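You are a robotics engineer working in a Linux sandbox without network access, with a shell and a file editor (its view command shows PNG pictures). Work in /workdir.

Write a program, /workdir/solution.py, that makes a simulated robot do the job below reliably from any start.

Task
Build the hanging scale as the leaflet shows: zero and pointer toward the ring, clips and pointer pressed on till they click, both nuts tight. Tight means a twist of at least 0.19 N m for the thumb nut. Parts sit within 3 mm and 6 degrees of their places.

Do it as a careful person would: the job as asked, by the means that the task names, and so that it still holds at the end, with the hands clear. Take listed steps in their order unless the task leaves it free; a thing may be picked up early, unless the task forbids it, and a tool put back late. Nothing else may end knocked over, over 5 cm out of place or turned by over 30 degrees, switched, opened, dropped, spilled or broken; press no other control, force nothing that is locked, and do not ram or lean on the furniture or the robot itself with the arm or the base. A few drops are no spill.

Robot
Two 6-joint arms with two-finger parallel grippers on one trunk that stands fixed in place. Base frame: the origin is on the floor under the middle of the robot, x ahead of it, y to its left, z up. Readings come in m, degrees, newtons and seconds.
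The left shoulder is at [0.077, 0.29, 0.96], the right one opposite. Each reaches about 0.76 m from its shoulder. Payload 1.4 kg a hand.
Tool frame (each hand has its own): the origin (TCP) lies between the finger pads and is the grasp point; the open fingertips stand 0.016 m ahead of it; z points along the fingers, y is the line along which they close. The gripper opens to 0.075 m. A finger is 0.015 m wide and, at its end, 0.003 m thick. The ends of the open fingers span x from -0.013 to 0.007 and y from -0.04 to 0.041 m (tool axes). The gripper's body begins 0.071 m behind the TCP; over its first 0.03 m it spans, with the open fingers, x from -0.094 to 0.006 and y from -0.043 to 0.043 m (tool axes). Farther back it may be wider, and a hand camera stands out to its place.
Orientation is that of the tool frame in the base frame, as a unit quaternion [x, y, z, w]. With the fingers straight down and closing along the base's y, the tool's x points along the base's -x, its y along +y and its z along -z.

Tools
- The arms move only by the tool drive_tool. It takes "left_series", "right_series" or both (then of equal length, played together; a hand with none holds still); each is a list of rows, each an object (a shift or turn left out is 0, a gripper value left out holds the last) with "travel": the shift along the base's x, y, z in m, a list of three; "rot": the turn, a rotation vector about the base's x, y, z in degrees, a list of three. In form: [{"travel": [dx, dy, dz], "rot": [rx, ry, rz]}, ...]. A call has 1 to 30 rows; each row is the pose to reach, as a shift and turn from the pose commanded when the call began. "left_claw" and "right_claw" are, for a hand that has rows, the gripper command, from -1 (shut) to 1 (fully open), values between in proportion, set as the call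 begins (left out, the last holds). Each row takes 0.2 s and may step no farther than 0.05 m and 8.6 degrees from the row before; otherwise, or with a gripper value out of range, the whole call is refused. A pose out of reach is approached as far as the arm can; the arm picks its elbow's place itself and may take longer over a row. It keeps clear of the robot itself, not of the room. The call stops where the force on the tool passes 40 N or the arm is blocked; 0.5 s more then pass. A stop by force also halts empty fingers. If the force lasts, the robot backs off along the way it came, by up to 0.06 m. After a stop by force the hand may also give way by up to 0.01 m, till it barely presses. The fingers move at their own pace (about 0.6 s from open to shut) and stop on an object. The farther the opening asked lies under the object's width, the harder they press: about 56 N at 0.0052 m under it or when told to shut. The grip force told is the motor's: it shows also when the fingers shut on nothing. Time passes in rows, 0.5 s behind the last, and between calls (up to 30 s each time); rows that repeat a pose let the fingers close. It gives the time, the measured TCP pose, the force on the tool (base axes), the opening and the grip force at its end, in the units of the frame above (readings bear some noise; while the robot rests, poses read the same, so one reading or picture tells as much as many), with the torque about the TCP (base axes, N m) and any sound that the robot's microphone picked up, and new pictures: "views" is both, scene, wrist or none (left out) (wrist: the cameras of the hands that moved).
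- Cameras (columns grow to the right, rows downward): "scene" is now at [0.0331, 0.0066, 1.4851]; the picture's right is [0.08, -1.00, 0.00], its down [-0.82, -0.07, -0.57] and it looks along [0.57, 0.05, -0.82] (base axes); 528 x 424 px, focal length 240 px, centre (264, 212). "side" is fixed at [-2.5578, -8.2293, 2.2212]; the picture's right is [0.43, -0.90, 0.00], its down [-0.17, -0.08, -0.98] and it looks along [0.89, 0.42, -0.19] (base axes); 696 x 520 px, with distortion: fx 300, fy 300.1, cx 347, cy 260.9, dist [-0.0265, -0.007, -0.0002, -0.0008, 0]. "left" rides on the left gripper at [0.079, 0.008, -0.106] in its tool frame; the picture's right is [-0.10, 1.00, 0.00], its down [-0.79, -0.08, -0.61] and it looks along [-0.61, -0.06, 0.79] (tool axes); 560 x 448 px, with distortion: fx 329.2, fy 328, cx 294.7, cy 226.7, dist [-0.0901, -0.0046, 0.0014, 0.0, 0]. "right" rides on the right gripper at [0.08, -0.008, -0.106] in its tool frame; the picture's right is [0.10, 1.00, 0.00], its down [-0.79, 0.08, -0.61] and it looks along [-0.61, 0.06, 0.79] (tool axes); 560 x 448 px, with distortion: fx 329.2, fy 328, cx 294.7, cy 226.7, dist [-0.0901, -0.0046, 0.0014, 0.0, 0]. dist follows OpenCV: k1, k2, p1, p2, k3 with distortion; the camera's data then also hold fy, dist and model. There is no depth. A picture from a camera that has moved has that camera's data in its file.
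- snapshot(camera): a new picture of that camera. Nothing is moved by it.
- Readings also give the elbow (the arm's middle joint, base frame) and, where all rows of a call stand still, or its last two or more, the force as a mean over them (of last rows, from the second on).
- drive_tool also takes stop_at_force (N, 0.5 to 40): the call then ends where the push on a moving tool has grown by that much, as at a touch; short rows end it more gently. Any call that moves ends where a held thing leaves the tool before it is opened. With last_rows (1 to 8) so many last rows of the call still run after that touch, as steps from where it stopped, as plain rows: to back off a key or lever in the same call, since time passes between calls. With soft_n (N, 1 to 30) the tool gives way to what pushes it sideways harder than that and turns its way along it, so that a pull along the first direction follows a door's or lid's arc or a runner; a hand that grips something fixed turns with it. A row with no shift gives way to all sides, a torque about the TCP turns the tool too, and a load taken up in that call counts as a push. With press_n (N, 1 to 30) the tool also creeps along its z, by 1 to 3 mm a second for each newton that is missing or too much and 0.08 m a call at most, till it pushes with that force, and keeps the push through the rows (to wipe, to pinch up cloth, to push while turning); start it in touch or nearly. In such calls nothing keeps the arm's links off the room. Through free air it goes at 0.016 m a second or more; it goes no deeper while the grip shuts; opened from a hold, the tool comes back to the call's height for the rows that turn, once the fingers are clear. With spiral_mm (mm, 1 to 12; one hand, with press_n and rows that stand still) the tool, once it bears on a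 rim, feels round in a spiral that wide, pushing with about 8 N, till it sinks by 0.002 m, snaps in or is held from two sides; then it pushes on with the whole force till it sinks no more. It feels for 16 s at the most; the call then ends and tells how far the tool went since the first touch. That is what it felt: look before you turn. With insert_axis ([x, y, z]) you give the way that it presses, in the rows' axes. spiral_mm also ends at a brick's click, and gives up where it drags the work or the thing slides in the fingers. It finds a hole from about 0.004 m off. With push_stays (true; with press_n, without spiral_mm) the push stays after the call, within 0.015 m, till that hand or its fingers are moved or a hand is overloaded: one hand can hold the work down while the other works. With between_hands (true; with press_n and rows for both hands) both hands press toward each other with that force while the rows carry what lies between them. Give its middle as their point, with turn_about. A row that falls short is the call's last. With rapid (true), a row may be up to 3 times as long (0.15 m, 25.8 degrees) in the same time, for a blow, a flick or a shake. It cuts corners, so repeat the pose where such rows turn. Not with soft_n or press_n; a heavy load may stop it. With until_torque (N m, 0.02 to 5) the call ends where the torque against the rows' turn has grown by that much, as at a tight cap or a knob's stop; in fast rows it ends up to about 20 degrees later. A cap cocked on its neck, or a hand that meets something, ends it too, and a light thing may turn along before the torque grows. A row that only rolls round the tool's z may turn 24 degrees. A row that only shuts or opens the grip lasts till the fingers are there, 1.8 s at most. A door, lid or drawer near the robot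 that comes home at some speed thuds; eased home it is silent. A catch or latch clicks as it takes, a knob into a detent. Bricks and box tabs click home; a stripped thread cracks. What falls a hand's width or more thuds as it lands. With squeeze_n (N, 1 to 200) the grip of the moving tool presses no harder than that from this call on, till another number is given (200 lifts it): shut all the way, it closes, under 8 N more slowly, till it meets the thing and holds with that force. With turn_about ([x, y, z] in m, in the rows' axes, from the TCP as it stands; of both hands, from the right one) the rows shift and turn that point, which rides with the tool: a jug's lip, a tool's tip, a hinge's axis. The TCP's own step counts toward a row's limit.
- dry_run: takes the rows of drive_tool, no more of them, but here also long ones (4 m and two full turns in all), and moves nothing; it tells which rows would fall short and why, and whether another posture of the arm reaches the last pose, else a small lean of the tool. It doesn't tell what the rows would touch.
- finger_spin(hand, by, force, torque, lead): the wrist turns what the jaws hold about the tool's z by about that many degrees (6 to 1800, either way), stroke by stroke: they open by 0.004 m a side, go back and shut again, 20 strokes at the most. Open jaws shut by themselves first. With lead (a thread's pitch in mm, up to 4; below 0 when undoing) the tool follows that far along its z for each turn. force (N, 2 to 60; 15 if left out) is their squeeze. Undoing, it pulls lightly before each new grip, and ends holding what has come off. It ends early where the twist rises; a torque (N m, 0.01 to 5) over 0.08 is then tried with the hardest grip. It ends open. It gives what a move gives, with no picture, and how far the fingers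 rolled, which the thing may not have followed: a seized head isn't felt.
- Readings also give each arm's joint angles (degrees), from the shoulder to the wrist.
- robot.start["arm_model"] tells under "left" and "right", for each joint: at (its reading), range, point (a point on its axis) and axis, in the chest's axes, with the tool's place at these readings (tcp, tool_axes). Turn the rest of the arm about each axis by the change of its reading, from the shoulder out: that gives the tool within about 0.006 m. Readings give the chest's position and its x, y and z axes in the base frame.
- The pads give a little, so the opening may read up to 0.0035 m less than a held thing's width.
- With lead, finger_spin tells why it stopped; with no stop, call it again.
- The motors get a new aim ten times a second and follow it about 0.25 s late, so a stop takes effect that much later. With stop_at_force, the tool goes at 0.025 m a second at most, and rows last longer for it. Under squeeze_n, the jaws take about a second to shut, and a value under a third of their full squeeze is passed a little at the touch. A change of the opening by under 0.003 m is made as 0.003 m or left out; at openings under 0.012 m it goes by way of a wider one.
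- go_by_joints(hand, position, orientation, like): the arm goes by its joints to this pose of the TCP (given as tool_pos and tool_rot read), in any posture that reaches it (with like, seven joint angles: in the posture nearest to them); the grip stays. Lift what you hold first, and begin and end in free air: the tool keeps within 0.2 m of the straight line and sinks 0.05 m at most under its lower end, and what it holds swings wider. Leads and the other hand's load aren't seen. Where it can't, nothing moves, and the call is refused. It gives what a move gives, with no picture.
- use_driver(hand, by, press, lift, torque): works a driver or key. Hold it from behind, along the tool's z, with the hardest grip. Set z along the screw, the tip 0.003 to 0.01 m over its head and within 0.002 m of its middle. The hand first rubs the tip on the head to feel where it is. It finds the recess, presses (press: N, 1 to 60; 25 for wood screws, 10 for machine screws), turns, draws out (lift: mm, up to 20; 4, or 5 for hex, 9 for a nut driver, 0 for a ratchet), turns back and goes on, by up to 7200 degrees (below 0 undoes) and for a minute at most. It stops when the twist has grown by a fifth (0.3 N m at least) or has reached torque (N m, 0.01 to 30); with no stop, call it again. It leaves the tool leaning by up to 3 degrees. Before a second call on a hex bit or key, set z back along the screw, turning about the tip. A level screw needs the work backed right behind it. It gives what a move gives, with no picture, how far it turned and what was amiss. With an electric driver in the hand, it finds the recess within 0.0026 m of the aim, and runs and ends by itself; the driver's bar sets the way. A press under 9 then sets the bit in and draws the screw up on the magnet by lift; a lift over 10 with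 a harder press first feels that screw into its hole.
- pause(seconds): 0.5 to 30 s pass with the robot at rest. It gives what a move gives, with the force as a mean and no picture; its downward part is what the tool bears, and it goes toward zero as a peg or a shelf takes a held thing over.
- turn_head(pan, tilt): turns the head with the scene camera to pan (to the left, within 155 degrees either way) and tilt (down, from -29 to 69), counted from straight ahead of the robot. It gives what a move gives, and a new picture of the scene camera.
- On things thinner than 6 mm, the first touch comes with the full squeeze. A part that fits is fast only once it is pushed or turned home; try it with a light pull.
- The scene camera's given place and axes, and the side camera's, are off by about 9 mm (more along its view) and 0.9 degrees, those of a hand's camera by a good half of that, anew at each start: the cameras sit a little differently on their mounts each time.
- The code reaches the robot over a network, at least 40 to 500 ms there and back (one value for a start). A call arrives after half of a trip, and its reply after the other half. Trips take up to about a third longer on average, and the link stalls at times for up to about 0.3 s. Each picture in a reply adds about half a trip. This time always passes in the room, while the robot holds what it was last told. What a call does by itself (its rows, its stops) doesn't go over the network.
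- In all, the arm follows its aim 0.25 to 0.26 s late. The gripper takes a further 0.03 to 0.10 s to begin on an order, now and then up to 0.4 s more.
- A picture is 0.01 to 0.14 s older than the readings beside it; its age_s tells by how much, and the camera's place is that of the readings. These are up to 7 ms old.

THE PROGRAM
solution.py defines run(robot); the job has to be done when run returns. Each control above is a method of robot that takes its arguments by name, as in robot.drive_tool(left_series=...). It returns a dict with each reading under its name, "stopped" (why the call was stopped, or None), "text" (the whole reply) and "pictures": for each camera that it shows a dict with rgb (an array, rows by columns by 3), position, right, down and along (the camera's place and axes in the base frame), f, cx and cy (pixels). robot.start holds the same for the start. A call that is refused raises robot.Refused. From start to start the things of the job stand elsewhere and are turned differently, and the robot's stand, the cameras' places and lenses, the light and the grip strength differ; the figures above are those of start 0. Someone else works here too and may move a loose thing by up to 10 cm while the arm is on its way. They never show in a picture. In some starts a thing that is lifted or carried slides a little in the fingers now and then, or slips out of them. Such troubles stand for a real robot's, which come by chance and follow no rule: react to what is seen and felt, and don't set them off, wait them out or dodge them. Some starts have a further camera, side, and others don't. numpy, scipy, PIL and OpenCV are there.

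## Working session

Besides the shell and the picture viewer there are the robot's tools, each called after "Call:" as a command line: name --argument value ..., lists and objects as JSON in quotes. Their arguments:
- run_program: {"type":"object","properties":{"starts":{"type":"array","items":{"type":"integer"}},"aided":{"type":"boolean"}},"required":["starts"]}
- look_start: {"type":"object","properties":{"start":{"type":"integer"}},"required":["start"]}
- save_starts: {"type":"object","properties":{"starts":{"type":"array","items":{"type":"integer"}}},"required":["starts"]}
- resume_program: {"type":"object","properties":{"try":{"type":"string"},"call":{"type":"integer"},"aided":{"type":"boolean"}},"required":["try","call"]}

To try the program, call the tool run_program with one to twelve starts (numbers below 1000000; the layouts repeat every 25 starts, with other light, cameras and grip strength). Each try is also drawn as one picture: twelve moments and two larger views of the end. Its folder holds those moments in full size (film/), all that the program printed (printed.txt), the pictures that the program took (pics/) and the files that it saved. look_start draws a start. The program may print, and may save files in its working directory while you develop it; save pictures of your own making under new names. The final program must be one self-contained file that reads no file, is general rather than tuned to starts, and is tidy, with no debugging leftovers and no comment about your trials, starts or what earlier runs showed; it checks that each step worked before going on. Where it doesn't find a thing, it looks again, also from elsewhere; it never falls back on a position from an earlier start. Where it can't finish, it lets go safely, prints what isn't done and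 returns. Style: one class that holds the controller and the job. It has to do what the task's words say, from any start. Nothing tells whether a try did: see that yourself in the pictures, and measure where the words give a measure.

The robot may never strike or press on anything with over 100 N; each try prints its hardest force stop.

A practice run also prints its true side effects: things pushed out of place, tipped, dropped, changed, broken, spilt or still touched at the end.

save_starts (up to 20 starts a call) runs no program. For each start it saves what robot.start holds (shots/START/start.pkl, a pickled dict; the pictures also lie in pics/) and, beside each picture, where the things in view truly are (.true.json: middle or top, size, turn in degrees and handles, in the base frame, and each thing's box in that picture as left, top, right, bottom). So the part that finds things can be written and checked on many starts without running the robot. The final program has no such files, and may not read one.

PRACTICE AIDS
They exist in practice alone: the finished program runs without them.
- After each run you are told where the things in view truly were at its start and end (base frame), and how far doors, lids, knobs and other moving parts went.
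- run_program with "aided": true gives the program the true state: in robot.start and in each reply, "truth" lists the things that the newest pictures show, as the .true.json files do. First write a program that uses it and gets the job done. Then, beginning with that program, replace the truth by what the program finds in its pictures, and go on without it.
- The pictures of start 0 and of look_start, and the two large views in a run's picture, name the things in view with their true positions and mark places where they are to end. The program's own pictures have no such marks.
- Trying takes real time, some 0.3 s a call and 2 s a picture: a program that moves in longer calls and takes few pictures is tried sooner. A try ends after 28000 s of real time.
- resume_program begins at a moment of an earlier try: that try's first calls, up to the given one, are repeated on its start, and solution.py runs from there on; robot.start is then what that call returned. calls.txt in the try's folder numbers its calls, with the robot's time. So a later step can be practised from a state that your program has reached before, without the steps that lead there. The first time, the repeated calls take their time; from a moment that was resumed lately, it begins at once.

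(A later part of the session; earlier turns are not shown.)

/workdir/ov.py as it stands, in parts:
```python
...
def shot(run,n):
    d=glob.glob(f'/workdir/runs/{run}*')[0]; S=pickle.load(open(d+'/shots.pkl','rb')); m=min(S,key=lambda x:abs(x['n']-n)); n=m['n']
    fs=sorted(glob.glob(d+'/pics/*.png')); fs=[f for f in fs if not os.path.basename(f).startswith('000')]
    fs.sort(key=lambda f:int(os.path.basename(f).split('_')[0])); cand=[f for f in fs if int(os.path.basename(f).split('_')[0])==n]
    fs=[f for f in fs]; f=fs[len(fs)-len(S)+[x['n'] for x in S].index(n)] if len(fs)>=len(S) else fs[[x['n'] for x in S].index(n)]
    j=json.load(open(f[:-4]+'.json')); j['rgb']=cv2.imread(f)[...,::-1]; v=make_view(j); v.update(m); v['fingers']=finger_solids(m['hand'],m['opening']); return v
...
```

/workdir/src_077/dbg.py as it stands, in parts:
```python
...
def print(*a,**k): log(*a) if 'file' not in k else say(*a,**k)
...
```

Call:
run_program --starts '[252,253,254,255,256,257,258,259,260,261,262,263]'

```text
start 252: the program ran to its end; ended at 2294 s after 1363 calls; force stops 0; side effects: none; picture: runs/078_start252/film.png
truly, at the start (base frame, m): ring hanger middle [0.387, -0.35, 0.748], turned -4.0 degrees; hook bar middle [0.671, -0.201, 0.748], turned -80.0 degrees; coil spring middle [0.406, -0.081, 0.746], turned 37.0 degrees; coil spring middle [0.474, -0.271, 0.746], turned -163.0 degrees; brass pinion middle [0.47, 0.195, 0.778], turned -90.0 degrees; bearing bridge middle [0.47, 0.342, 0.76], turned -90.0 degrees; scale dial middle [0.639, -0.415, 0.745], turned -124.0 degrees; glazed cover middle [0.71, 0.354, 0.755], turned 166.0 degrees; scale pointer middle [0.41, -0.498, 0.746], turned 92.0 degrees; push clip middle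 [0.406, 0.472, 0.746], turned -163.0 degrees; thumb nut middle [0.428, 0.378, 0.761], turned -40.0 degrees; push clip middle [0.446, 0.464, 0.746], turned 74.0 degrees; thumb nut middle [0.403, 0.056, 0.753], turned 164.0 degrees
truly, at the end (base frame, m): ring hanger middle [0.386, 0.104, 0.752], turned 10.0 degrees; hook bar middle [0.41, -0.048, 0.752], turned 10.0 degrees; scale dial middle [0.4, 0.013, 0.787], turned 11.0 degrees; glazed cover middle [0.401, 0.012, 0.801], turned -171.0 degrees; scale pointer middle [0.397, 0.034, 0.803], turned 8.0 degrees; thumb nut middle [0.506, 0.028, 0.812], turned 34.0 degrees; thumb nut middle [0.296, -0.004, 0.812], turned -99.0 degrees
The scale is built.

start 253: the program ran to its end; ended at 2203 s after 1311 calls; force stops 0; side effects: none; picture: runs/078_start253/film.png
truly, at the start (base frame, m): ring hanger middle [0.482, -0.264, 0.748], turned 27.0 degrees; hook bar middle [0.753, -0.203, 0.748], turned -83.0 degrees; coil spring middle [0.465, 0.113, 0.746], turned -82.0 degrees; coil spring middle [0.453, -0.414, 0.746], turned 11.0 degrees; brass pinion middle [0.52, 0.195, 0.778], turned -90.0 degrees; bearing bridge middle [0.5, 0.339, 0.757], turned -75.0 degrees; scale dial middle [0.72, -0.37, 0.745], turned -96.0 degrees; glazed cover middle [0.705, 0.351, 0.755], turned 98.0 degrees; scale pointer middle [0.577, -0.473, 0.746], turned -40.0 degrees; push clip middle [0.429, 0.247, 0.746], turned 103.0 degrees; thumb nut middle [0.419, 0.356, 0.753], turned -55.0 degrees; push clip middle [0.446, 0.188, 0.754], turned 46.0 degrees; thumb nut middle [0.485, 0.507, 0.753], turned -104.0 degrees
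truly, at the end (base frame, m): ring hanger middle [0.41, 0.148, 0.752], turned 24.0 degrees; scale dial middle [0.448, 0.064, 0.787], turned 24.0 degrees; glazed cover middle [0.447, 0.064, 0.801], turned -155.0 degrees; scale pointer middle [0.438, 0.083, 0.803], turned 27.0 degrees; thumb nut middle [0.351, 0.02, 0.812], turned -21.0 degrees; thumb nut middle [0.544, 0.108, 0.812], turned 9.0 degrees
The scale is built.

start 254: the program ran to its end; ended at 1944 s after 1091 calls; force stops 0; side effects: none; picture: runs/078_start254/film.png
truly, at the start (base frame, m): ring hanger middle [0.418, -0.323, 0.748], turned -2.0 degrees; hook bar middle [0.71, -0.263, 0.748], turned -9.0 degrees; coil spring middle [0.404, -0.101, 0.746], turned -51.0 degrees; coil spring middle [0.429, -0.173, 0.746], turned -83.0 degrees; brass pinion middle [0.47, 0.195, 0.778], turned -90.0 degrees; bearing bridge middle [0.451, 0.287, 0.759], turned -91.0 degrees; scale dial middle [0.656, -0.489, 0.745], turned -146.0 degrees; glazed cover middle [0.739, 0.328, 0.755], turned 81.0 degrees; scale pointer middle [0.434, -0.474, 0.746], turned -3.0 degrees; push clip middle [0.456, 0.018, 0.746], turned -31.0 degrees; thumb nut middle [0.408, 0.066, 0.753], turned -104.0 degrees; thumb nut middle [0.411, 0.006, 0.753], turned -111.0 degrees; scale case middle [0.575, 0.0, 0.791], turned -90.0 degrees
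truly, at the end (base frame, m): ring hanger middle [0.452, 0.016, 0.752], turned -31.0 degrees; hook bar middle [0.372, -0.115, 0.752], turned -31.0 degrees; bearing bridge middle [0.405, -0.063, 0.765], turned 148.0 degrees; scale dial middle [0.405, -0.063, 0.787], turned -31.0 degrees; glazed cover middle [0.404, -0.064, 0.801], turned -32.0 degrees; scale pointer middle [0.415, -0.045, 0.803], turned -31.0 degrees; thumb nut middle [0.494, -0.119, 0.812], turned -92.0 degrees; thumb nut middle [0.314, -0.008, 0.812], turned -53.0 degrees; scale case middle [0.404, -0.063, 0.773], turned -32.0 degrees
The scale is built.

start 255: the program ran to its end; ended at 1968 s after 1180 calls; force stops 0; side effects: none; picture: runs/078_start255/film.png
truly, at the start (base frame, m): ring hanger middle [0.492, -0.31, 0.748], turned -88.0 degrees; hook bar middle [0.732, -0.233, 0.748], turned -112.0 degrees; coil spring middle [0.472, -0.121, 0.746], turned 52.0 degrees; coil spring middle [0.521, -0.202, 0.746], turned -98.0 degrees; brass pinion middle [0.52, 0.195, 0.778], turned -90.0 degrees; bearing bridge middle [0.507, 0.345, 0.76], turned -89.0 degrees; scale dial middle [0.724, -0.463, 0.745], turned 54.0 degrees; glazed cover middle [0.711, 0.366, 0.755], turned 104.0 degrees; scale pointer middle [0.541, -0.474, 0.746], turned 106.0 degrees; push clip middle [0.483, 0.225, 0.754], turned 131.0 degrees; thumb nut middle [0.75, 0.072, 0.753], turned -46.0 degrees; push clip middle [0.468, 0.501, 0.746], turned -165.0 degrees; thumb nut middle [0.48, -0.017, 0.753], turned 128.0 degrees; scale case middle [0.625, 0.0, 0.791], turned -90.0 degrees
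truly, at the end (base frame, m): ring hanger middle [0.486, -0.009, 0.752], turned -142.0 degrees; hook bar middle [0.392, 0.112, 0.752], turned -143.0 degrees; scale dial middle [0.428, 0.064, 0.787], turned -142.0 degrees; glazed cover middle [0.429, 0.065, 0.801], turned -142.0 degrees; scale pointer middle [0.442, 0.047, 0.803], turned -143.0 degrees; thumb nut middle [0.345, -0.001, 0.812], turned 1.0 degrees; thumb nut middle [0.513, 0.129, 0.812], turned 25.0 degrees
The scale is built.

start 256: the program ran to its end; ended at 2317 s after 1379 calls; force stops 0; side effects: none; picture: runs/078_start256/film.png
truly, at the start (base frame, m): ring hanger middle [0.559, -0.208, 0.748], turned 122.0 degrees; hook bar middle [0.748, -0.182, 0.748], turned 43.0 degrees; coil spring middle [0.456, -0.06, 0.746], turned -53.0 degrees; coil spring middle [0.458, 0.088, 0.746], turned 84.0 degrees; brass pinion middle [0.52, 0.245, 0.778], turned -90.0 degrees; bearing bridge middle [0.52, 0.392, 0.76], turned -90.0 degrees; scale dial middle [0.739, -0.416, 0.745], turned -18.0 degrees; glazed cover middle [0.777, 0.4, 0.755], turned -160.0 degrees; scale pointer middle [0.487, -0.379, 0.746], turned -144.0 degrees; push clip middle [0.472, 0.321, 0.754], turned -58.0 degrees; thumb nut middle [0.46, 0.217, 0.754], turned -86.0 degrees; push clip middle [0.438, 0.153, 0.746], turned -180.0 degrees; thumb nut middle [0.48, 0.012, 0.753], turned -172.0 degrees; scale case middle [0.625, 0.05, 0.791], turned -90.0 degrees
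truly, at the end (base frame, m): ring hanger middle [0.479, -0.043, 0.752], turned -153.0 degrees; hook bar middle [0.408, 0.094, 0.752], turned -153.0 degrees; brass pinion middle [0.437, 0.04, 0.774], turned -122.0 degrees; scale dial middle [0.437, 0.041, 0.787], turned -153.0 degrees; glazed cover middle [0.436, 0.039, 0.801], turned -152.0 degrees; scale pointer middle [0.447, 0.02, 0.803], turned -153.0 degrees; thumb nut middle [0.342, -0.01, 0.812], turned 46.0 degrees; thumb nut middle [0.53, 0.089, 0.812], turned 82.0 degrees
The scale is built.

start 257: the program ran to its end; ended at 2167 s after 1192 calls; force stops 0; side effects: none; picture: runs/078_start257/film.png
truly, at the start (base frame, m): ring hanger middle [0.508, -0.322, 0.748], turned -4.0 degrees; hook bar middle [0.677, -0.221, 0.748], turned -97.0 degrees; coil spring middle [0.462, -0.171, 0.746], turned 39.0 degrees; coil spring middle [0.451, -0.03, 0.746], turned 155.0 degrees; brass pinion middle [0.52, 0.195, 0.778], turned -90.0 degrees; bearing bridge middle [0.52, 0.342, 0.76], turned -90.0 degrees; scale dial middle [0.726, -0.42, 0.745], turned -158.0 degrees; glazed cover middle [0.753, 0.272, 0.755], turned -106.0 degrees; scale pointer middle [0.593, -0.447, 0.746], turned 178.0 degrees; push clip middle [0.503, 0.107, 0.746], turned 79.0 degrees; thumb nut middle [0.416, 0.373, 0.753], turned 52.0 degrees; push clip middle [0.571, 0.222, 0.746], turned 143.0 degrees; thumb nut middle [0.507, 0.453, 0.753], turned -1.0 degrees; scale case middle [0.625, 0.0, 0.791], turned -90.0 degrees
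truly, at the end (base frame, m): hook bar middle [0.396, -0.266, 0.752], turned -93.0 degrees; scale dial middle [0.457, -0.269, 0.787], turned -94.0 degrees; glazed cover middle [0.457, -0.27, 0.801], turned 87.0 degrees; scale pointer middle [0.478, -0.27, 0.803], turned -93.0 degrees; thumb nut middle [0.462, -0.164, 0.812], turned -152.0 degrees; thumb nut middle [0.45, -0.375, 0.812], turned -113.0 degrees; scale case middle [0.456, -0.27, 0.773], turned -93.0 degrees
Trying again: the hand met something, or lost its load.
The scale is built.

start 258: the program ran to its end; ended at 2108 s after 1143 calls; force stops 0; side effects: none; picture: runs/078_start258/film.png
truly, at the start (base frame, m): ring hanger middle [0.47, -0.484, 0.748], turned -102.0 degrees; hook bar middle [0.637, -0.154, 0.748], turned -95.0 degrees; coil spring middle [0.464, -0.037, 0.746], turned 0.0 degrees; coil spring middle [0.47, -0.166, 0.746], turned -128.0 degrees; brass pinion middle [0.47, 0.245, 0.778], turned -90.0 degrees; bearing bridge middle [0.47, 0.392, 0.76], turned -90.0 degrees; scale dial middle [0.703, -0.355, 0.745], turned 143.0 degrees; glazed cover middle [0.745, 0.416, 0.755], turned -63.0 degrees; scale pointer middle [0.44, -0.353, 0.746], turned 125.0 degrees; push clip middle [0.47, 0.524, 0.746], turned -151.0 degrees; thumb nut middle [0.423, 0.216, 0.761], turned -106.0 degrees; push clip middle [0.422, 0.273, 0.754], turned -132.0 degrees; thumb nut middle [0.418, 0.412, 0.761], turned 151.0 degrees; scale case middle [0.575, 0.05, 0.791], turned -90.0 degrees
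truly, at the end (base frame, m): ring hanger middle [0.473, -0.162, 0.752], turned -127.0 degrees; hook bar middle [0.35, -0.071, 0.752], turned -126.0 degrees; bearing bridge middle [0.399, -0.107, 0.765], turned 54.0 degrees; scale dial middle [0.398, -0.107, 0.787], turned -127.0 degrees; glazed cover middle [0.399, -0.106, 0.801], turned -126.0 degrees; scale pointer middle [0.417, -0.12, 0.803], turned -126.0 degrees; thumb nut middle [0.337, -0.192, 0.812], turned -107.0 degrees; thumb nut middle [0.461, -0.021, 0.812], turned -44.0 degrees; scale case middle [0.399, -0.107, 0.773], turned -126.0 degrees
The scale is built.

start 259: the program ran to its end; ended at 2312 s after 1149 calls; force stops 0; side effects: none; picture: runs/078_start259/film.png
truly, at the start (base frame, m): ring hanger middle [0.528, -0.372, 0.748], turned -17.0 degrees; hook bar middle [0.676, -0.2, 0.748], turned -92.0 degrees; coil spring middle [0.716, -0.007, 0.746], turned -160.0 degrees; coil spring middle [0.418, -0.062, 0.746], turned 85.0 degrees; brass pinion middle [0.47, 0.195, 0.778], turned -90.0 degrees; bearing bridge middle [0.436, 0.342, 0.751], turned -93.0 degrees; scale dial middle [0.707, -0.436, 0.745], turned -95.0 degrees; glazed cover middle [0.637, 0.371, 0.755], turned 72.0 degrees; scale pointer middle [0.541, -0.503, 0.746], turned 17.0 degrees; push clip middle [0.374, 0.394, 0.746], turned -132.0 degrees; thumb nut middle [0.478, 0.473, 0.753], turned -178.0 degrees; push clip middle [0.432, 0.509, 0.746], turned 166.0 degrees; thumb nut middle [0.394, 0.115, 0.753], turned -10.0 degrees; scale case middle [0.575, 0.0, 0.791], turned -90.0 degrees
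truly, at the end (base frame, m): ring hanger middle [0.315, 0.053, 0.752], turned 45.0 degrees; hook bar middle [0.424, -0.056, 0.752], turned 45.0 degrees; brass pinion middle [0.381, -0.014, 0.774], turned 29.0 degrees; scale dial middle [0.382, -0.014, 0.787], turned 45.0 degrees; glazed cover middle [0.38, -0.014, 0.801], turned -135.0 degrees; scale pointer middle [0.365, 0.002, 0.803], turned 45.0 degrees; thumb nut middle [0.456, 0.061, 0.812], turned -46.0 degrees; thumb nut middle [0.306, -0.088, 0.812], turned -61.0 degrees
Trying again: the arm met something on its way, or lost its load.
Trying again: the hand met something, or lost its load.
The scale is built.

start 260: the program ran to its end; ended at 1797 s after 1163 calls; force stops 0; side effects: none; picture: runs/078_start260/film.png
truly, at the start (base frame, m): ring hanger middle [0.48, -0.23, 0.748], turned -168.0 degrees; hook bar middle [0.618, -0.1, 0.748], turned -88.0 degrees; coil spring middle [0.429, -0.101, 0.746], turned -71.0 degrees; coil spring middle [0.443, 0.012, 0.746], turned 22.0 degrees; brass pinion middle [0.47, 0.295, 0.778], turned -90.0 degrees; bearing bridge middle [0.461, 0.386, 0.759], turned -85.0 degrees; scale dial middle [0.766, -0.333, 0.745], turned -18.0 degrees; glazed cover middle [0.689, 0.475, 0.755], turned -49.0 degrees; scale pointer middle [0.428, -0.372, 0.746], turned 173.0 degrees; push clip middle [0.408, 0.148, 0.746], turned -44.0 degrees; thumb nut middle [0.424, 0.196, 0.753], turned 159.0 degrees; push clip middle [0.402, 0.241, 0.746], turned -144.0 degrees; thumb nut middle [0.352, 0.317, 0.753], turned 150.0 degrees; scale case middle [0.575, 0.1, 0.791], turned -90.0 degrees
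truly, at the end (base frame, m): hook bar middle [0.343, 0.029, 0.752], turned -125.0 degrees; brass pinion middle [0.392, -0.006, 0.774], turned -139.0 degrees; scale dial middle [0.392, -0.006, 0.787], turned -125.0 degrees; glazed cover middle [0.392, -0.006, 0.801], turned -125.0 degrees; scale pointer middle [0.41, -0.019, 0.803], turned -126.0 degrees; thumb nut middle [0.331, -0.092, 0.812], turned 29.0 degrees; thumb nut middle [0.453, 0.081, 0.812], turned -168.0 degrees
The scale is built.

start 261: the program ran to its end; ended at 2173 s after 1299 calls; force stops 0; side effects: none; picture: runs/078_start261/film.png
truly, at the start (base frame, m): ring hanger middle [0.402, -0.275, 0.748], turned 110.0 degrees; hook bar middle [0.567, -0.281, 0.748], turned -106.0 degrees; coil spring middle [0.401, -0.175, 0.746], turned -100.0 degrees; coil spring middle [0.435, -0.046, 0.746], turned -31.0 degrees; brass pinion middle [0.47, 0.145, 0.778], turned -90.0 degrees; bearing bridge middle [0.45, 0.243, 0.759], turned -95.0 degrees; scale dial middle [0.619, -0.462, 0.745], turned 19.0 degrees; glazed cover middle [0.693, 0.238, 0.755], turned -81.0 degrees; scale pointer middle [0.423, -0.523, 0.746], turned 45.0 degrees; push clip middle [0.555, 0.133, 0.746], turned 95.0 degrees; thumb nut middle [0.359, 0.002, 0.753], turned -63.0 degrees; push clip middle [0.446, 0.029, 0.746], turned -180.0 degrees; thumb nut middle [0.362, -0.111, 0.753], turned 123.0 degrees; scale case middle [0.575, -0.05, 0.791], turned -90.0 degrees
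truly, at the end (base frame, m): ring hanger middle [0.429, -0.071, 0.752], turned -152.0 degrees; hook bar middle [0.357, 0.065, 0.752], turned -152.0 degrees; coil spring middle [0.357, -0.006, 0.753], turned 29.0 degrees; coil spring middle [0.417, 0.025, 0.753], turned 28.0 degrees; brass pinion middle [0.385, 0.011, 0.774], turned -137.0 degrees; bearing bridge middle [0.385, 0.011, 0.765], turned 28.0 degrees; scale dial middle [0.384, 0.011, 0.787], turned -153.0 degrees; glazed cover middle [0.385, 0.011, 0.801], turned 28.0 degrees; scale pointer middle [0.396, -0.009, 0.803], turned -151.0 degrees; thumb nut middle [0.478, 0.061, 0.812], turned -117.0 degrees; thumb nut middle [0.292, -0.04, 0.812], turned -108.0 degrees
The scale is built.

start 262: the program ran to its end; ended at 2099 s after 1129 calls; force stops 0; side effects: none; picture: runs/078_start262/film.png
truly, at the start (base frame, m): ring hanger middle [0.419, -0.278, 0.748], turned -88.0 degrees; hook bar middle [0.71, -0.206, 0.748], turned 38.0 degrees; coil spring middle [0.446, -0.08, 0.746], turned 123.0 degrees; coil spring middle [0.431, 0.084, 0.746], turned -123.0 degrees; bearing bridge middle [0.462, 0.364, 0.76], turned -95.0 degrees; scale dial middle [0.71, -0.402, 0.745], turned 1.0 degrees; glazed cover middle [0.725, 0.401, 0.755], turned -157.0 degrees; scale pointer middle [0.427, -0.148, 0.746], turned -95.0 degrees; push clip middle [0.431, 0.459, 0.754], turned -130.0 degrees; thumb nut middle [0.403, -0.007, 0.753], turned -163.0 degrees; push clip middle [0.609, 0.218, 0.746], turned 130.0 degrees; thumb nut middle [0.372, 0.296, 0.753], turned -82.0 degrees; scale case middle [0.575, 0.05, 0.791], turned -90.0 degrees
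truly, at the end (base frame, m): ring hanger middle [0.507, -0.213, 0.752], turned -52.0 degrees; hook bar middle [0.386, -0.308, 0.752], turned -52.0 degrees; brass pinion middle [0.434, -0.271, 0.774], turned 115.0 degrees; scale dial middle [0.434, -0.271, 0.787], turned -52.0 degrees; glazed cover middle [0.435, -0.27, 0.801], turned 128.0 degrees; scale pointer middle [0.451, -0.257, 0.803], turned -51.0 degrees; thumb nut middle [0.368, -0.187, 0.812], turned -124.0 degrees; thumb nut middle [0.499, -0.353, 0.812], turned -84.0 degrees; scale case middle [0.434, -0.27, 0.773], turned -52.0 degrees
Trying again: the hand met something, or lost its load.
The scale is built.

start 263: the program ran to its end; ended at 2033 s after 1199 calls; force stops 0; side effects: none; picture: runs/078_start263/film.png
truly, at the start (base frame, m): ring hanger middle [0.505, -0.126, 0.748], turned 156.0 degrees; hook bar middle [0.718, -0.108, 0.748], turned -76.0 degrees; coil spring middle [0.489, 0.001, 0.746], turned -88.0 degrees; coil spring middle [0.484, -0.28, 0.746], turned -3.0 degrees; brass pinion middle [0.52, 0.295, 0.778], turned -90.0 degrees; bearing bridge middle [0.481, 0.386, 0.751], turned -86.0 degrees; scale dial middle [0.624, -0.337, 0.745], turned -94.0 degrees; glazed cover middle [0.77, 0.445, 0.755], turned 43.0 degrees; scale pointer middle [0.502, -0.458, 0.746], turned 89.0 degrees; push clip middle [0.424, 0.294, 0.746], turned -63.0 degrees; thumb nut middle [0.464, 0.485, 0.761], turned -7.0 degrees; thumb nut middle [0.501, 0.173, 0.753], turned -36.0 degrees
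truly, at the end (base frame, m): ring hanger middle [0.549, -0.133, 0.752], turned -77.0 degrees; hook bar middle [0.399, -0.167, 0.752], turned -77.0 degrees; scale dial middle [0.458, -0.153, 0.787], turned -77.0 degrees; glazed cover middle [0.459, -0.153, 0.801], turned -77.0 degrees; scale pointer middle [0.48, -0.149, 0.803], turned -77.0 degrees; thumb nut middle [0.435, -0.05, 0.812], turned 60.0 degrees; thumb nut middle [0.482, -0.257, 0.812], turned -137.0 degrees; scale case middle [0.458, -0.153, 0.773], turned -77.0 degrees
The scale is built.
```

```bash
cd /workdir; ls runs/078_start252 runs/078_start252/film; ls runs/078_start252/pics | wc -l; ls runs/078_start252/pics | tail -3; sed -n '1,3p;470,476p' runs/078_start252/calls.txt | cut -c1-250; grep -c -i click runs/078_start2*/calls.txt; sed -n '/def clicked/,/def touch_rim/p' src/p8.py
```

```text
runs/078_start252:
calls.txt
film
film.png
pics
printed.txt
solution.py

runs/078_start252/film:
00_0s.png
01_43s.png
02_106s.png
03_190s.png
04_311s.png
05_491s.png
06_801s.png
07_997s.png
08_1229s.png
09_1516s.png
10_1869s.png
11_2294s.png
728
995_left.png
999_left.json
999_left.png
1 2.9 s drive_tool
2 3.2 s snapshot
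3 5.9 s drive_tool
470 815.6 s snapshot
471 817.5 s drive_tool
472 818.5 s drive_tool
473 818.7 s snapshot
474 820.7 s drive_tool
475 821.7 s drive_tool
476 821.9 s snapshot
runs/078_start252/calls.txt:0
runs/078_start253/calls.txt:0
runs/078_start254/calls.txt:0
runs/078_start255/calls.txt:0
runs/078_start256/calls.txt:0
runs/078_start257/calls.txt:0
runs/078_start258/calls.txt:0
runs/078_start259/calls.txt:0
runs/078_start260/calls.txt:0
runs/078_start261/calls.txt:0
runs/078_start262/calls.txt:0
runs/078_start263/calls.txt:0
    def clicked(self):
        return 'snap' in self.heard or 'click' in self.heard

    def snap(self, thing):
        """Presses a part home till it is heard to click."""
        for force in (10, 18, 26, 26):
            if not self.clicked():
                self.bear(thing['hand'], [self.tool(thing['hand'])] * 4, thing['hold'][:3, 3], -force * UP)
        if not self.clicked():
            raise Mishap(f"the {thing['kind']} does not click")

    def touch_rim(self, hand, seat, stroke):
```

View /workdir/runs/078_start259/film.png

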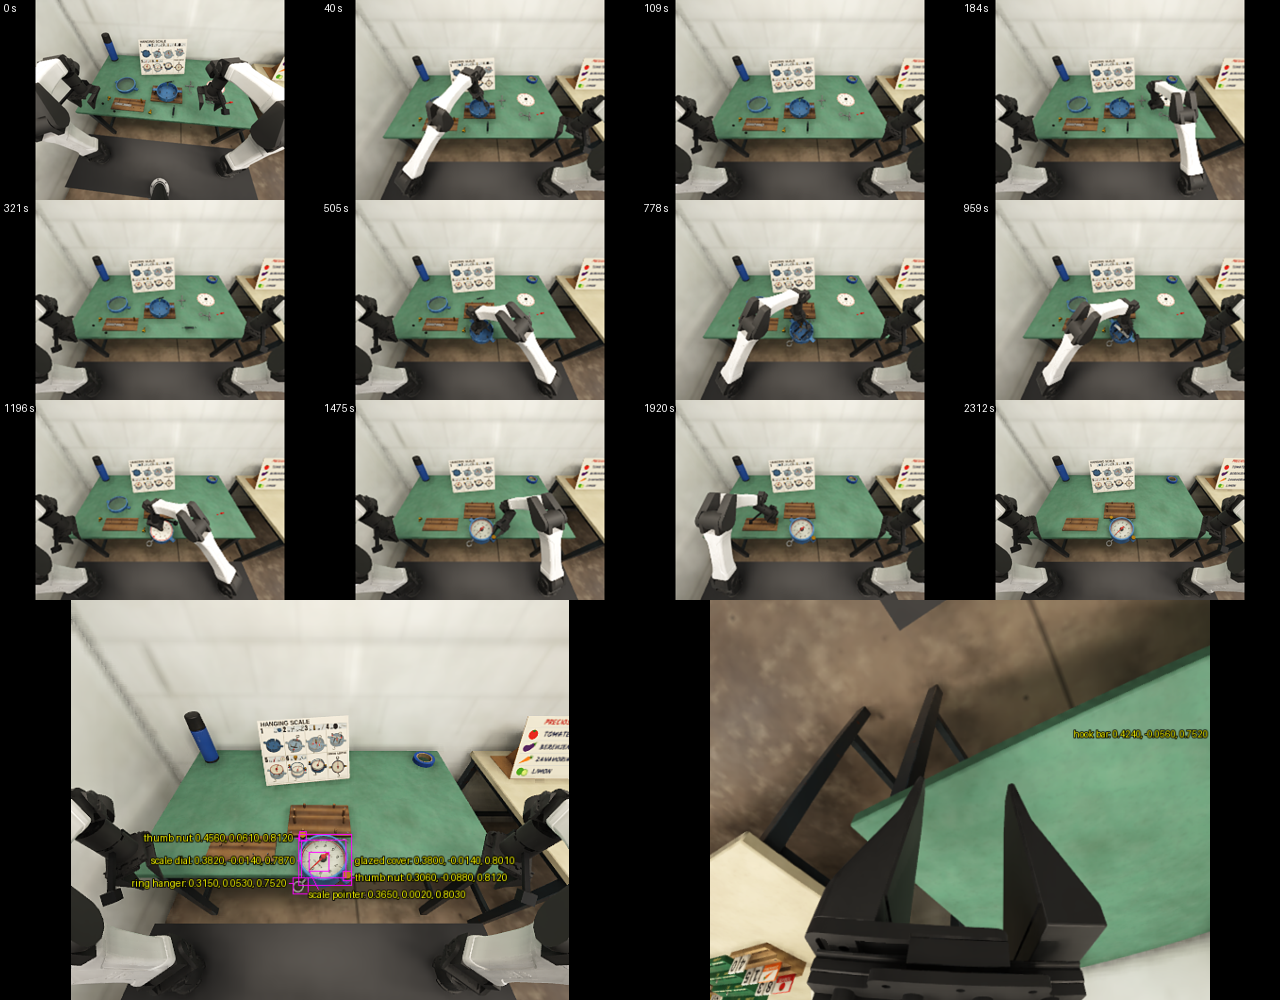

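```bash
cd /workdir && grep -n "'clip':" src/p2.py | head -3; cat > inside.py <<'EOF'
import sys,glob,re,cv2,numpy as np
tiles=[]
for d in sorted(glob.glob(f'/workdir/runs/{sys.argv[1]}_*')):
    fs=sorted((f for f in glob.glob(d+'/pics/*.png') if 'left' in f or 'right' in f),key=lambda f:int(f.split('/')[-1].split('_')[0]))
    best=None
    for f in fs:
        im=cv2.imread(f); h=cv2.cvtColor(cv2.GaussianBlur(im,(0,0),1.5),cv2.COLOR_BGR2HSV)
        blue=(h[...,0]>95)&(h[...,0]<120)&(h[...,1]>90)&(h[...,2]>40)
        if blue.sum()<30000: continue
        pts=np.argwhere(cv2.erode(blue.astype(np.uint8),np.ones((5,5)))>0)[:,::-1]
        m=np.zeros(blue.shape,np.uint8); cv2.fillConvexPoly(m,cv2.convexHull(pts.astype(np.int32)),1)
        white=(h[...,1]<60)&(h[...,2]>150)&(m>0)
        if blue.sum()/m.sum()>0.42 and cv2.erode(white.astype(np.uint8),np.ones((25,25))).sum()<1500: best=f
    im=cv2.imread(best); cv2.putText(im,d[-3:]+' '+best.split('/')[-1],(5,20),0,0.7,(0,255,255),2); tiles.append(im); print(best)
for k in range(0,len(tiles),6):
    t=tiles[k:k+6]; t+= [t[0]*0]*(6-len(t))
    cv2.imwrite(f'/workdir/v/in{k//6}.png',np.vstack([np.hstack(t[:3]),np.hstack(t[3:])]))
EOF
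python inside.py 078
```

```text
27:    'clip': [tube(0, 0, 1, 10, 7.8, 'black'), tube(0, 0, 10, 11.8, 6.5, 'black'), tube(0, 0, 0, 1, 7.2, 'black'), hole(0, 0, 0, 3)],
45:       'nut': 2, 'clip': 2}
48:ROUND = {'pinion': (0, 90), 'clip': (0, 180, 90), 'nut': (0, 180, 90, 71.5)}  # with the tilts at which they come to rest
/workdir/runs/078_start252/pics/487_left.png
/workdir/runs/078_start253/pics/441_left.png
/workdir/runs/078_start254/pics/630_right.png
/workdir/runs/078_start255/pics/484_left.png
/workdir/runs/078_start256/pics/814_left.png
/workdir/runs/078_start257/pics/586_right.png
/workdir/runs/078_start258/pics/505_right.png
/workdir/runs/078_start259/pics/528_left.png
/workdir/runs/078_start260/pics/511_left.png
/workdir/runs/078_start261/pics/616_left.png
/workdir/runs/078_start262/pics/714_left.png
/workdir/runs/078_start263/pics/433_right.png
```

View /workdir/v/in0.png

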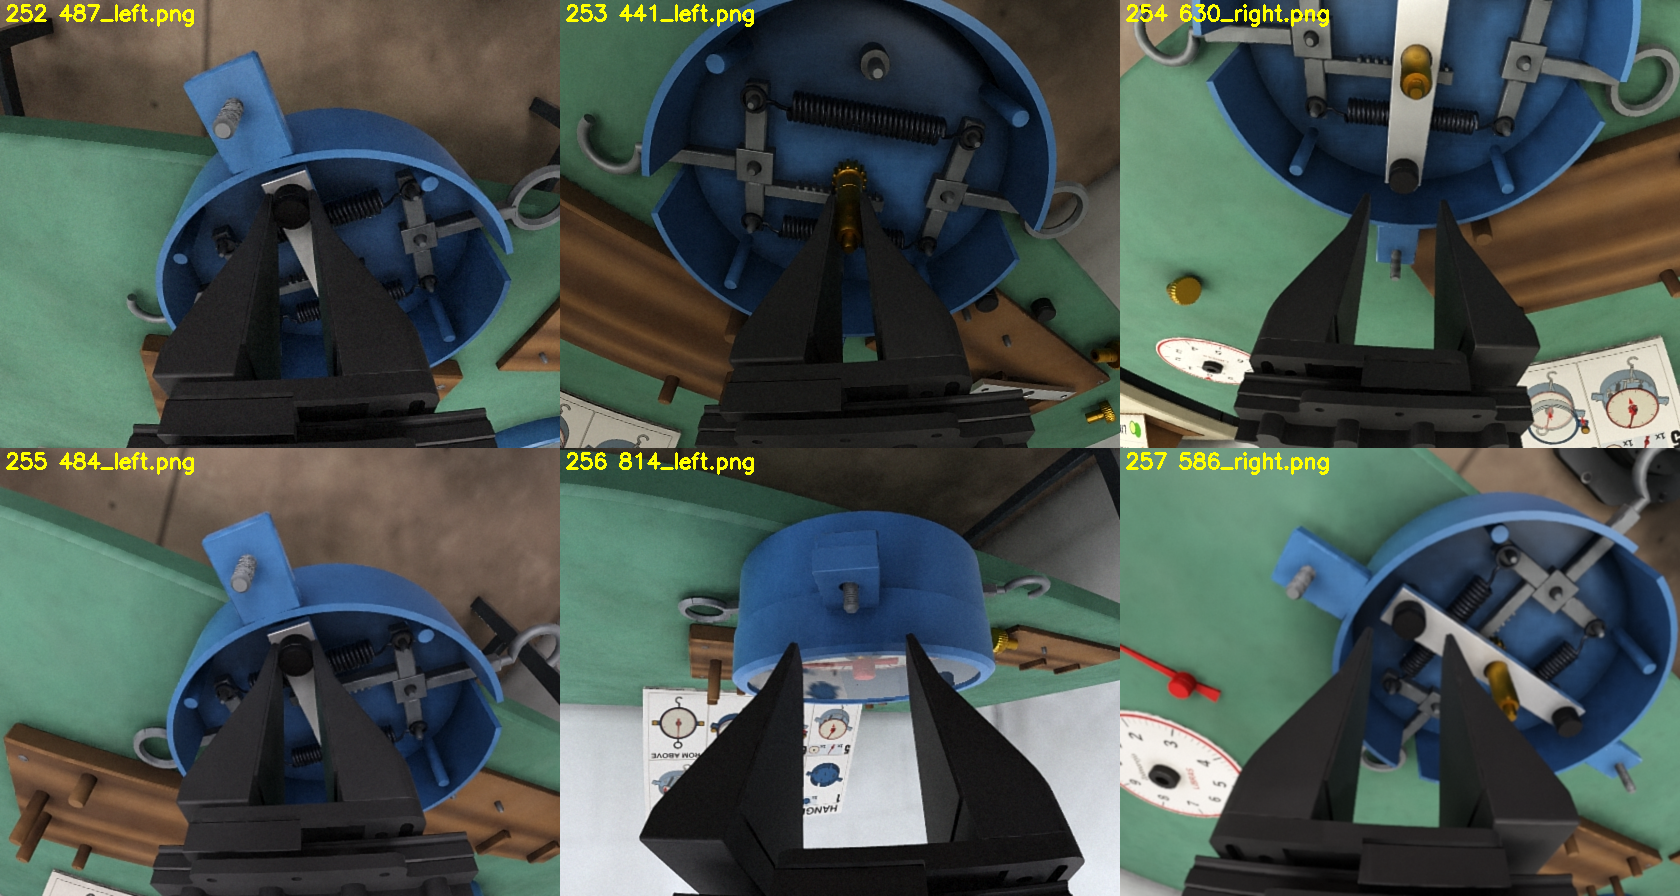

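View /workdir/v/in1.png

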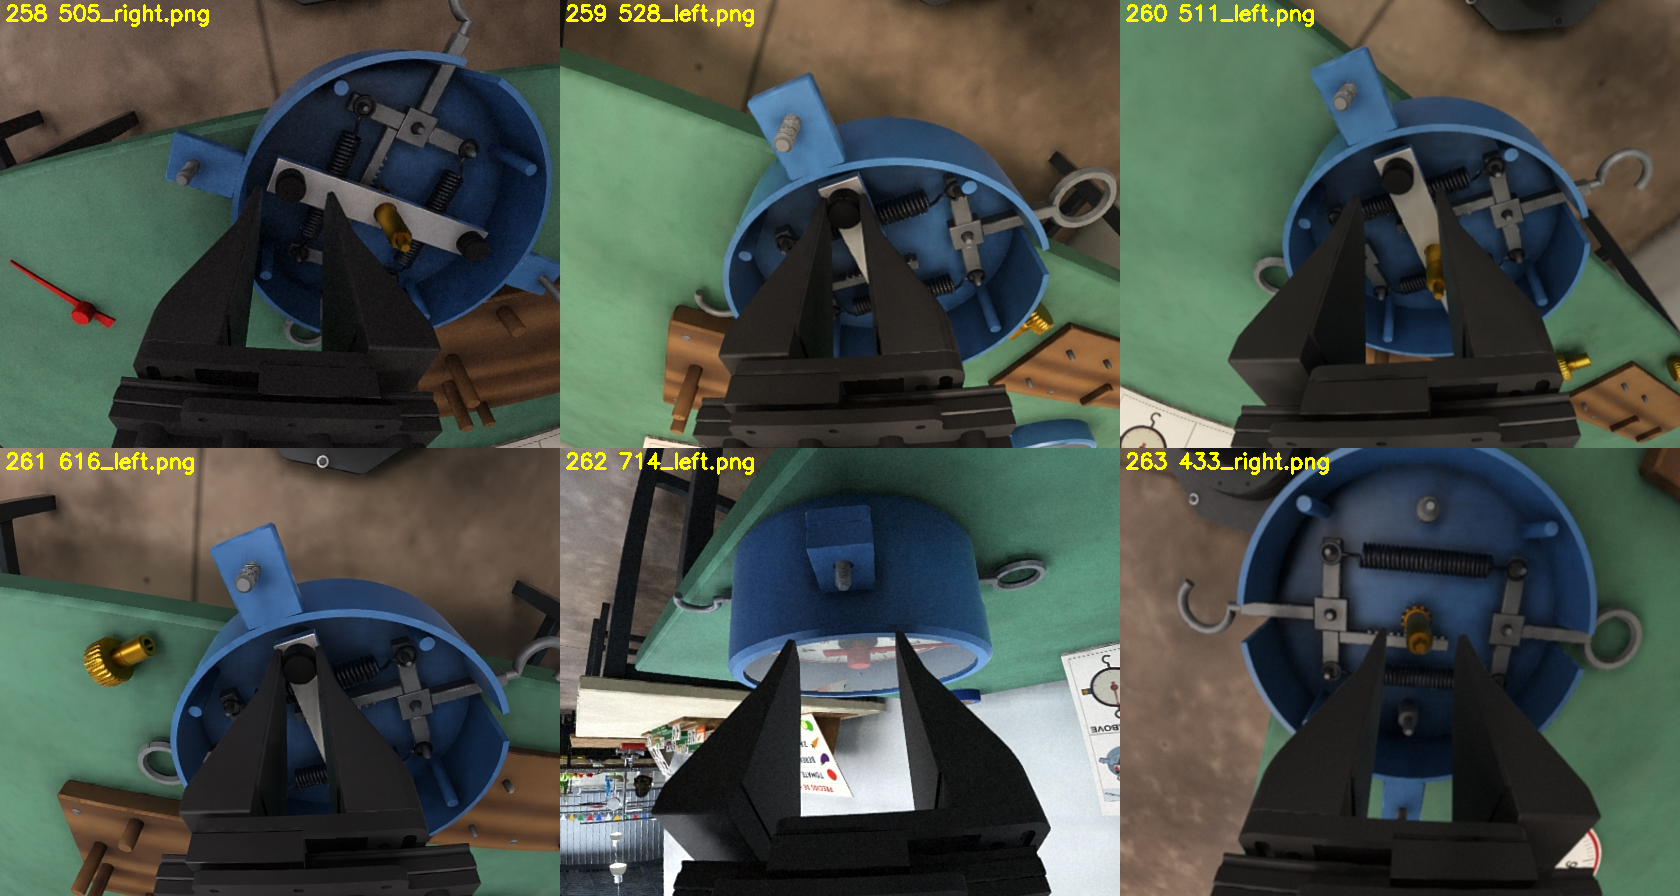

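```bash
cd /workdir && awk '{ $1="";$2="";$3=""; print }' runs/078_start259/calls.txt | sort | uniq -c; cat runs/078_start259/printed.txt; grep -n "lost its load" -B3 src/*.py | cut -c1-200; cat > inside2.py <<'EOF'
import sys,glob,cv2,numpy as np
for s in sys.argv[1:]:
    d='/workdir/runs/078_start'+s
    fs=sorted((f for f in glob.glob(d+'/pics/*.png') if 'left' in f or 'right' in f),key=lambda f:int(f.split('/')[-1].split('_')[0]))
    out=[]
    for f in fs:
        n=int(f.split('/')[-1].split('_')[0])
        if not 400<n<830: continue
        im=cv2.imread(f); h=cv2.cvtColor(cv2.GaussianBlur(im,(0,0),1.5),cv2.COLOR_BGR2HSV)
        blue=(h[...,0]>95)&(h[...,0]<120)&(h[...,1]>90)&(h[...,2]>25)
        out.append(f"{f.split('/')[-1][:5]}:{blue.sum()//1000}")
    print(s,' '.join(out))
EOF
python inside2.py 253 256 262 263
```

```text
    830    drive_tool
    318    snapshot
      1    turn_head
Trying again: the arm met something on its way, or lost its load.
Trying again: the hand met something, or lost its load.
The scale is built.
src/p4.py-181-            if length(x[:2]) < close and abs(x[2]) < 1.5 * close and length(x[3:]) < close / 0.06:
src/p4.py-182-                break
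src/p4.py-183-            if not self.slide_to(hand, goal):
src/p4.py:184:                raise Mishap('the hand met something, or lost its load')
--
src/p4.py-203-        down = [b, *self.straight(b, goal, step)] if b[2, 3] > goal[2, 3] + MM else []
src/p4.py-204-        if not self.drive(hand, self.within_reach(hand, np.array([*up, *over, *down, goal])), opening, 5):
src/p4.py-205-            self.slide_to(hand, raised(self.tool(hand), 0.03))
src/p4.py:206:            raise Mishap('the arm met something on its way, or lost its load')
253 403_l:20 405_l:42 409_l:41 412_l:41 415_l:41 418_l:40 422_l:55 426_l:54 430_l:55 435_l:53 439_l:51 441_l:70 444_l:55 446_l:11 449_l:11 454_l:10 456_l:45 458_l:46 462_l:49 466_l:46 470_l:47 474_l:47 478_l:48 483_l:65 486_l:53 488_l:37 490_l:38 496_l:41 498_l:36 500_l:34 502_l:38 506_l:38 510_l:40 512_l:39 514_l:39 518_l:38 520_l:18 522_l:15 528_l:20 530_l:23 533_l:23 535_l:27 539_l:26 543_l:26 547_l:28 549_l:27 551_l:29 555_l:27 559_r:2 562_r:2 569_r:2 571_r:1 577_r:0 579_r:3 581_r:3 587_r:3 591_r:15 593_r:2 596_r:2 599_r:2 603_r:3 607_r:2 611_r:2 613_r:2 618_r:8 621_r:6 623_r:0 625_r:0 633_r:0 636_r:9 639_r:9 641_r:10 645_r:9 647_r:10 650_r:11 654_r:11 658_r:11 660_r:11 665_r:11 669_r:11 674_r:11 678_r:11 680_r:11 682_r:12 688_r:9 692_l:13 701_l:13 703_l:16 705_l:15 707_l:14 717_l:13 719_l:16 721_l:12 724_l:19 731_l:25 734_l:21 737_l:19 739_l:19 741_l:18 745_l:19 748_l:19 752_l:18 755_l:18 759_l:20 764_l:19 767_l:19 770_l:19 774_l:20 779_l:19 783_l:18 786_l:17 793_l:16 796_l:13 799_l:0 802_l:0 804_l:0 810_l:0 813_l:0 819_l:0 822_r:0 825_r:0
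256 404_l:91 408_l:89 412_l:92 414_l:95 417_l:88 420_l:4 422_l:3 427_l:4 429_l:46 432_l:66 434_l:87 437_l:67 441_l:4 443_l:1 450_l:2 452_l:53 455_l:57 457_l:61 459_l:102 462_l:78 465_l:3 468_l:0 473_l:1 475_l:37 477_l:36 480_l:43 482_l:43 486_l:42 490_l:42 494_l:42 500_l:45 504_l:44 508_l:45 510_l:44 514_l:45 516_l:46 520_l:41 523_l:39 525_l:46 531_l:44 533_l:46 536_l:44 538_l:44 541_l:52 544_l:51 547_l:50 551_l:51 555_l:51 560_l:54 563_l:52 568_l:52 572_l:52 574_l:54 578_l:46 581_r:1 584_r:1 591_r:1 594_r:2 602_r:3 604_r:5 606_r:4 612_r:4 614_r:22 616_r:8 619_r:7 622_r:7 626_r:7 629_r:7 634_r:7 638_r:8 643_r:7 647_r:7 651_r:7 655_r:6 659_r:7 663_r:7 668_r:7 671_r:11 674_r:10 676_r:0 679_r:0 685_r:0 687_r:7 691_r:8 693_r:8 695_r:9 699_r:8 702_r:8 704_r:8 707_r:8 711_r:8 715_r:8 720_r:9 723_r:9 727_r:7 730_l:17 732_l:14 734_l:20 736_l:14 738_l:19 740_l:14 742_l:20 745_l:14 747_l:20 749_l:14 751_l:19 753_l:14 755_l:19 757_l:14 759_l:20 761_l:14 763_l:21 766_l:20 772_l:17 776_l:30 781_l:31 785_l:32 787_l:32 791_l:29 796_l:32 800_l:32 804_l:33 811_l:31 814_l:34 816_l:9 820_r:0 822_r:0 825_r:0
262 401_r:57 406_r:58 410_r:57 414_r:57 416_r:89 419_r:69 423_l:6 426_l:6 431_l:6 434_l:16 440_l:15 443_r:22 445_r:19 452_r:22 454_r:37 456_r:37 459_r:44 463_r:44 467_r:44 471_r:44 473_r:45 477_r:40 481_l:7 483_l:6 489_l:7 491_l:10 497_l:10 500_r:15 503_r:14 509_r:15 511_r:42 513_r:41 516_r:50 518_r:52 522_r:46 524_r:1 527_r:1 535_r:1 538_r:3 544_r:3 547_r:0 549_r:0 555_r:0 558_r:15 560_r:0 562_r:0 564_r:0 567_r:0 569_r:0 571_r:1 576_r:0 580_r:1 582_r:0 586_r:0 590_r:0 595_r:4 598_r:8 601_r:8 603_r:8 607_r:9 612_r:9 615_r:8 620_r:9 622_r:19 624_r:22 631_r:22 633_r:10 636_r:11 640_r:12 643_r:12 645_r:12 649_r:11 651_r:11 654_r:12 658_r:12 660_r:13 664_r:12 668_r:12 670_r:12 672_r:13 676_r:11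 679_l:21 682_l:18 688_l:14 691_l:26 696_l:28 699_l:29 704_l:30 711_l:28 714_l:35 718_r:0 721_l:0 723_l:0 730_l:0 732_l:10 738_l:8 740_l:4 742_l:4 744_l:0 746_l:0 754_l:0 756_l:1 762_l:3 767_r:0 769_r:0 771_r:0 780_r:0 782_r:11 785_r:1 790_l:0 793_l:0 798_l:0 800_l:2 806_l:2 811_r:0 813_r:0 816_r:0 823_r:0 825_r:10 827_r:10 829_r:10
263 409_l:9 413_r:11 415_r:13 421_r:12 424_r:38 428_r:54 430_r:66 433_r:55 436_l:3 438_l:3 444_l:3 447_l:9 453_l:7 456_r:8 459_r:8 464_r:5 466_r:41 469_r:46 472_r:64 475_r:56 478_l:5 481_l:5 485_l:5 487_l:8 493_l:9 498_r:13 501_r:5 508_r:11 511_r:32 513_r:30 515_r:29 517_r:35 521_r:34 525_r:36 528_r:35 532_r:31 535_l:6 537_l:5 544_l:5 546_l:7 552_l:8 557_r:10 560_r:5 564_r:9 566_r:29 568_r:26 571_r:33 573_r:32 577_r:30 579_r:1 582_r:0 590_r:0 592_r:21 594_r:0 596_r:0 598_r:5 601_r:7 604_r:0 607_r:0 614_r:0 618_r:4 622_r:4 626_r:5 630_r:4 632_r:5 636_r:4 639_r:4 642_r:5 646_r:5 650_r:5 652_r:5 655_r:5 659_r:5 663_r:5 665_r:5 667_r:5 670_r:5 675_r:5 679_r:5 683_r:5 687_r:5 691_r:5 695_r:5 699_r:5 703_r:5 707_r:5 711_r:5 715_r:5 720_r:5 723_r:5 727_r:5 731_r:5 735_r:5 739_r:5 743_r:5 748_r:5 752_r:5 754_r:5 756_r:5 761_r:5 765_r:5 768_r:6 772_r:4 775_l:20 777_l:18 784_l:13 786_l:10 792_l:17 794_l:14 797_l:12 803_l:9 806_l:17 812_l:20 816_l:20 821_l:19 825_l:19 828_l:19
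```

```bash
cd /workdir && cat > mont.py <<'EOF'
import sys,glob,cv2,numpy as np
cols=int(sys.argv[1]); sc=float(sys.argv[2]); t=[]
for a in sys.argv[3:]:
    s,n=a.split(':'); f=glob.glob(f'/workdir/runs/078_start{s}/pics/{int(n):03d}_*.png')[0]
    im=cv2.resize(cv2.imread(f),(int(560*sc),int(448*sc)),interpolation=cv2.INTER_AREA); cv2.putText(im,a,(5,16),0,0.55,(0,255,255),2); t.append(im)
t+=[t[0]*0]*(-len(t)%cols)
cv2.imwrite('/workdir/v/m.png',np.vstack([np.hstack(t[k:k+cols]) for k in range(0,len(t),cols)]))
EOF
python mont.py 4 0.72 253:518 256:523 262:477 263:532 253:555 256:578 262:522 263:577; sed -n '/    def drive(/,/    def straight(/p' src/p4.py
```

```text
    def drive(self, hand, path, opening=None, skips=0, **options):
        """Leads the tool through true poses, and past so many that the arm can't take. Tells whether nothing stopped it."""
        goals = [self.read(hand)]
        for goal in self.as_read(hand, np.array(path)):
            x = gap(goals[-1], goal)
            goals.extend([goal] if length(x[:3]) < 0.049 and length(x[3:]) < 8.5 * DEG else self.straight(goals[-1], goal))
        if opening is not None:
            options[hand + '_claw'] = float(np.clip(opening / 0.0375 - 1, -1, 1))
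        for i in range(1, len(goals), 30):
            steps = gap(goals[i - 1], np.array(goals[i:i + 30]))
            rows = [dict(travel=s[:3].tolist(), rot=np.degrees(s[3:]).tolist()) for s in steps]
            if self.call('drive_tool', **{hand + '_series': rows}, **options)['stopped']:
                return False
            short = re.search(r'as far as the arm can: row (\d+)', self.now['text'])
            if short:
                rest = np.array(goals[i + int(short[1]):])
                return not skips or not len(rest) or self.drive(hand, self.corrected(hand, rest), None, skips - 1, **options)
        return True

    def bear(self, hand, path, point, force):
        """Leads the tool along a path while a point of it pushes with a force. The soft joints get the lead that this takes."""
        q = arm_angles(self.root[hand], np.array([path[0]] * 6 + list(path) + [path[-1]] * 4))[0]
        places = (arm_pose(self.root[hand], q[:, None] + 1e-4 * np.c_[np.zeros(6), CHAIN].T) @ np.r_[point, 1])[..., :3]
        lead = (places[:, 1:] - places[:, :1]) / 1e-4 @ force / STIFFNESS @ CHAIN.T
        share = np.r_[np.arange(1, 7) / 6, np.ones(len(path)), np.arange(3, -1, -1) / 4]
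        self.drive(hand, arm_pose(self.root[hand], q + share[:, None] * lead))

    def straight(self, start, goal, step=0.025):
```

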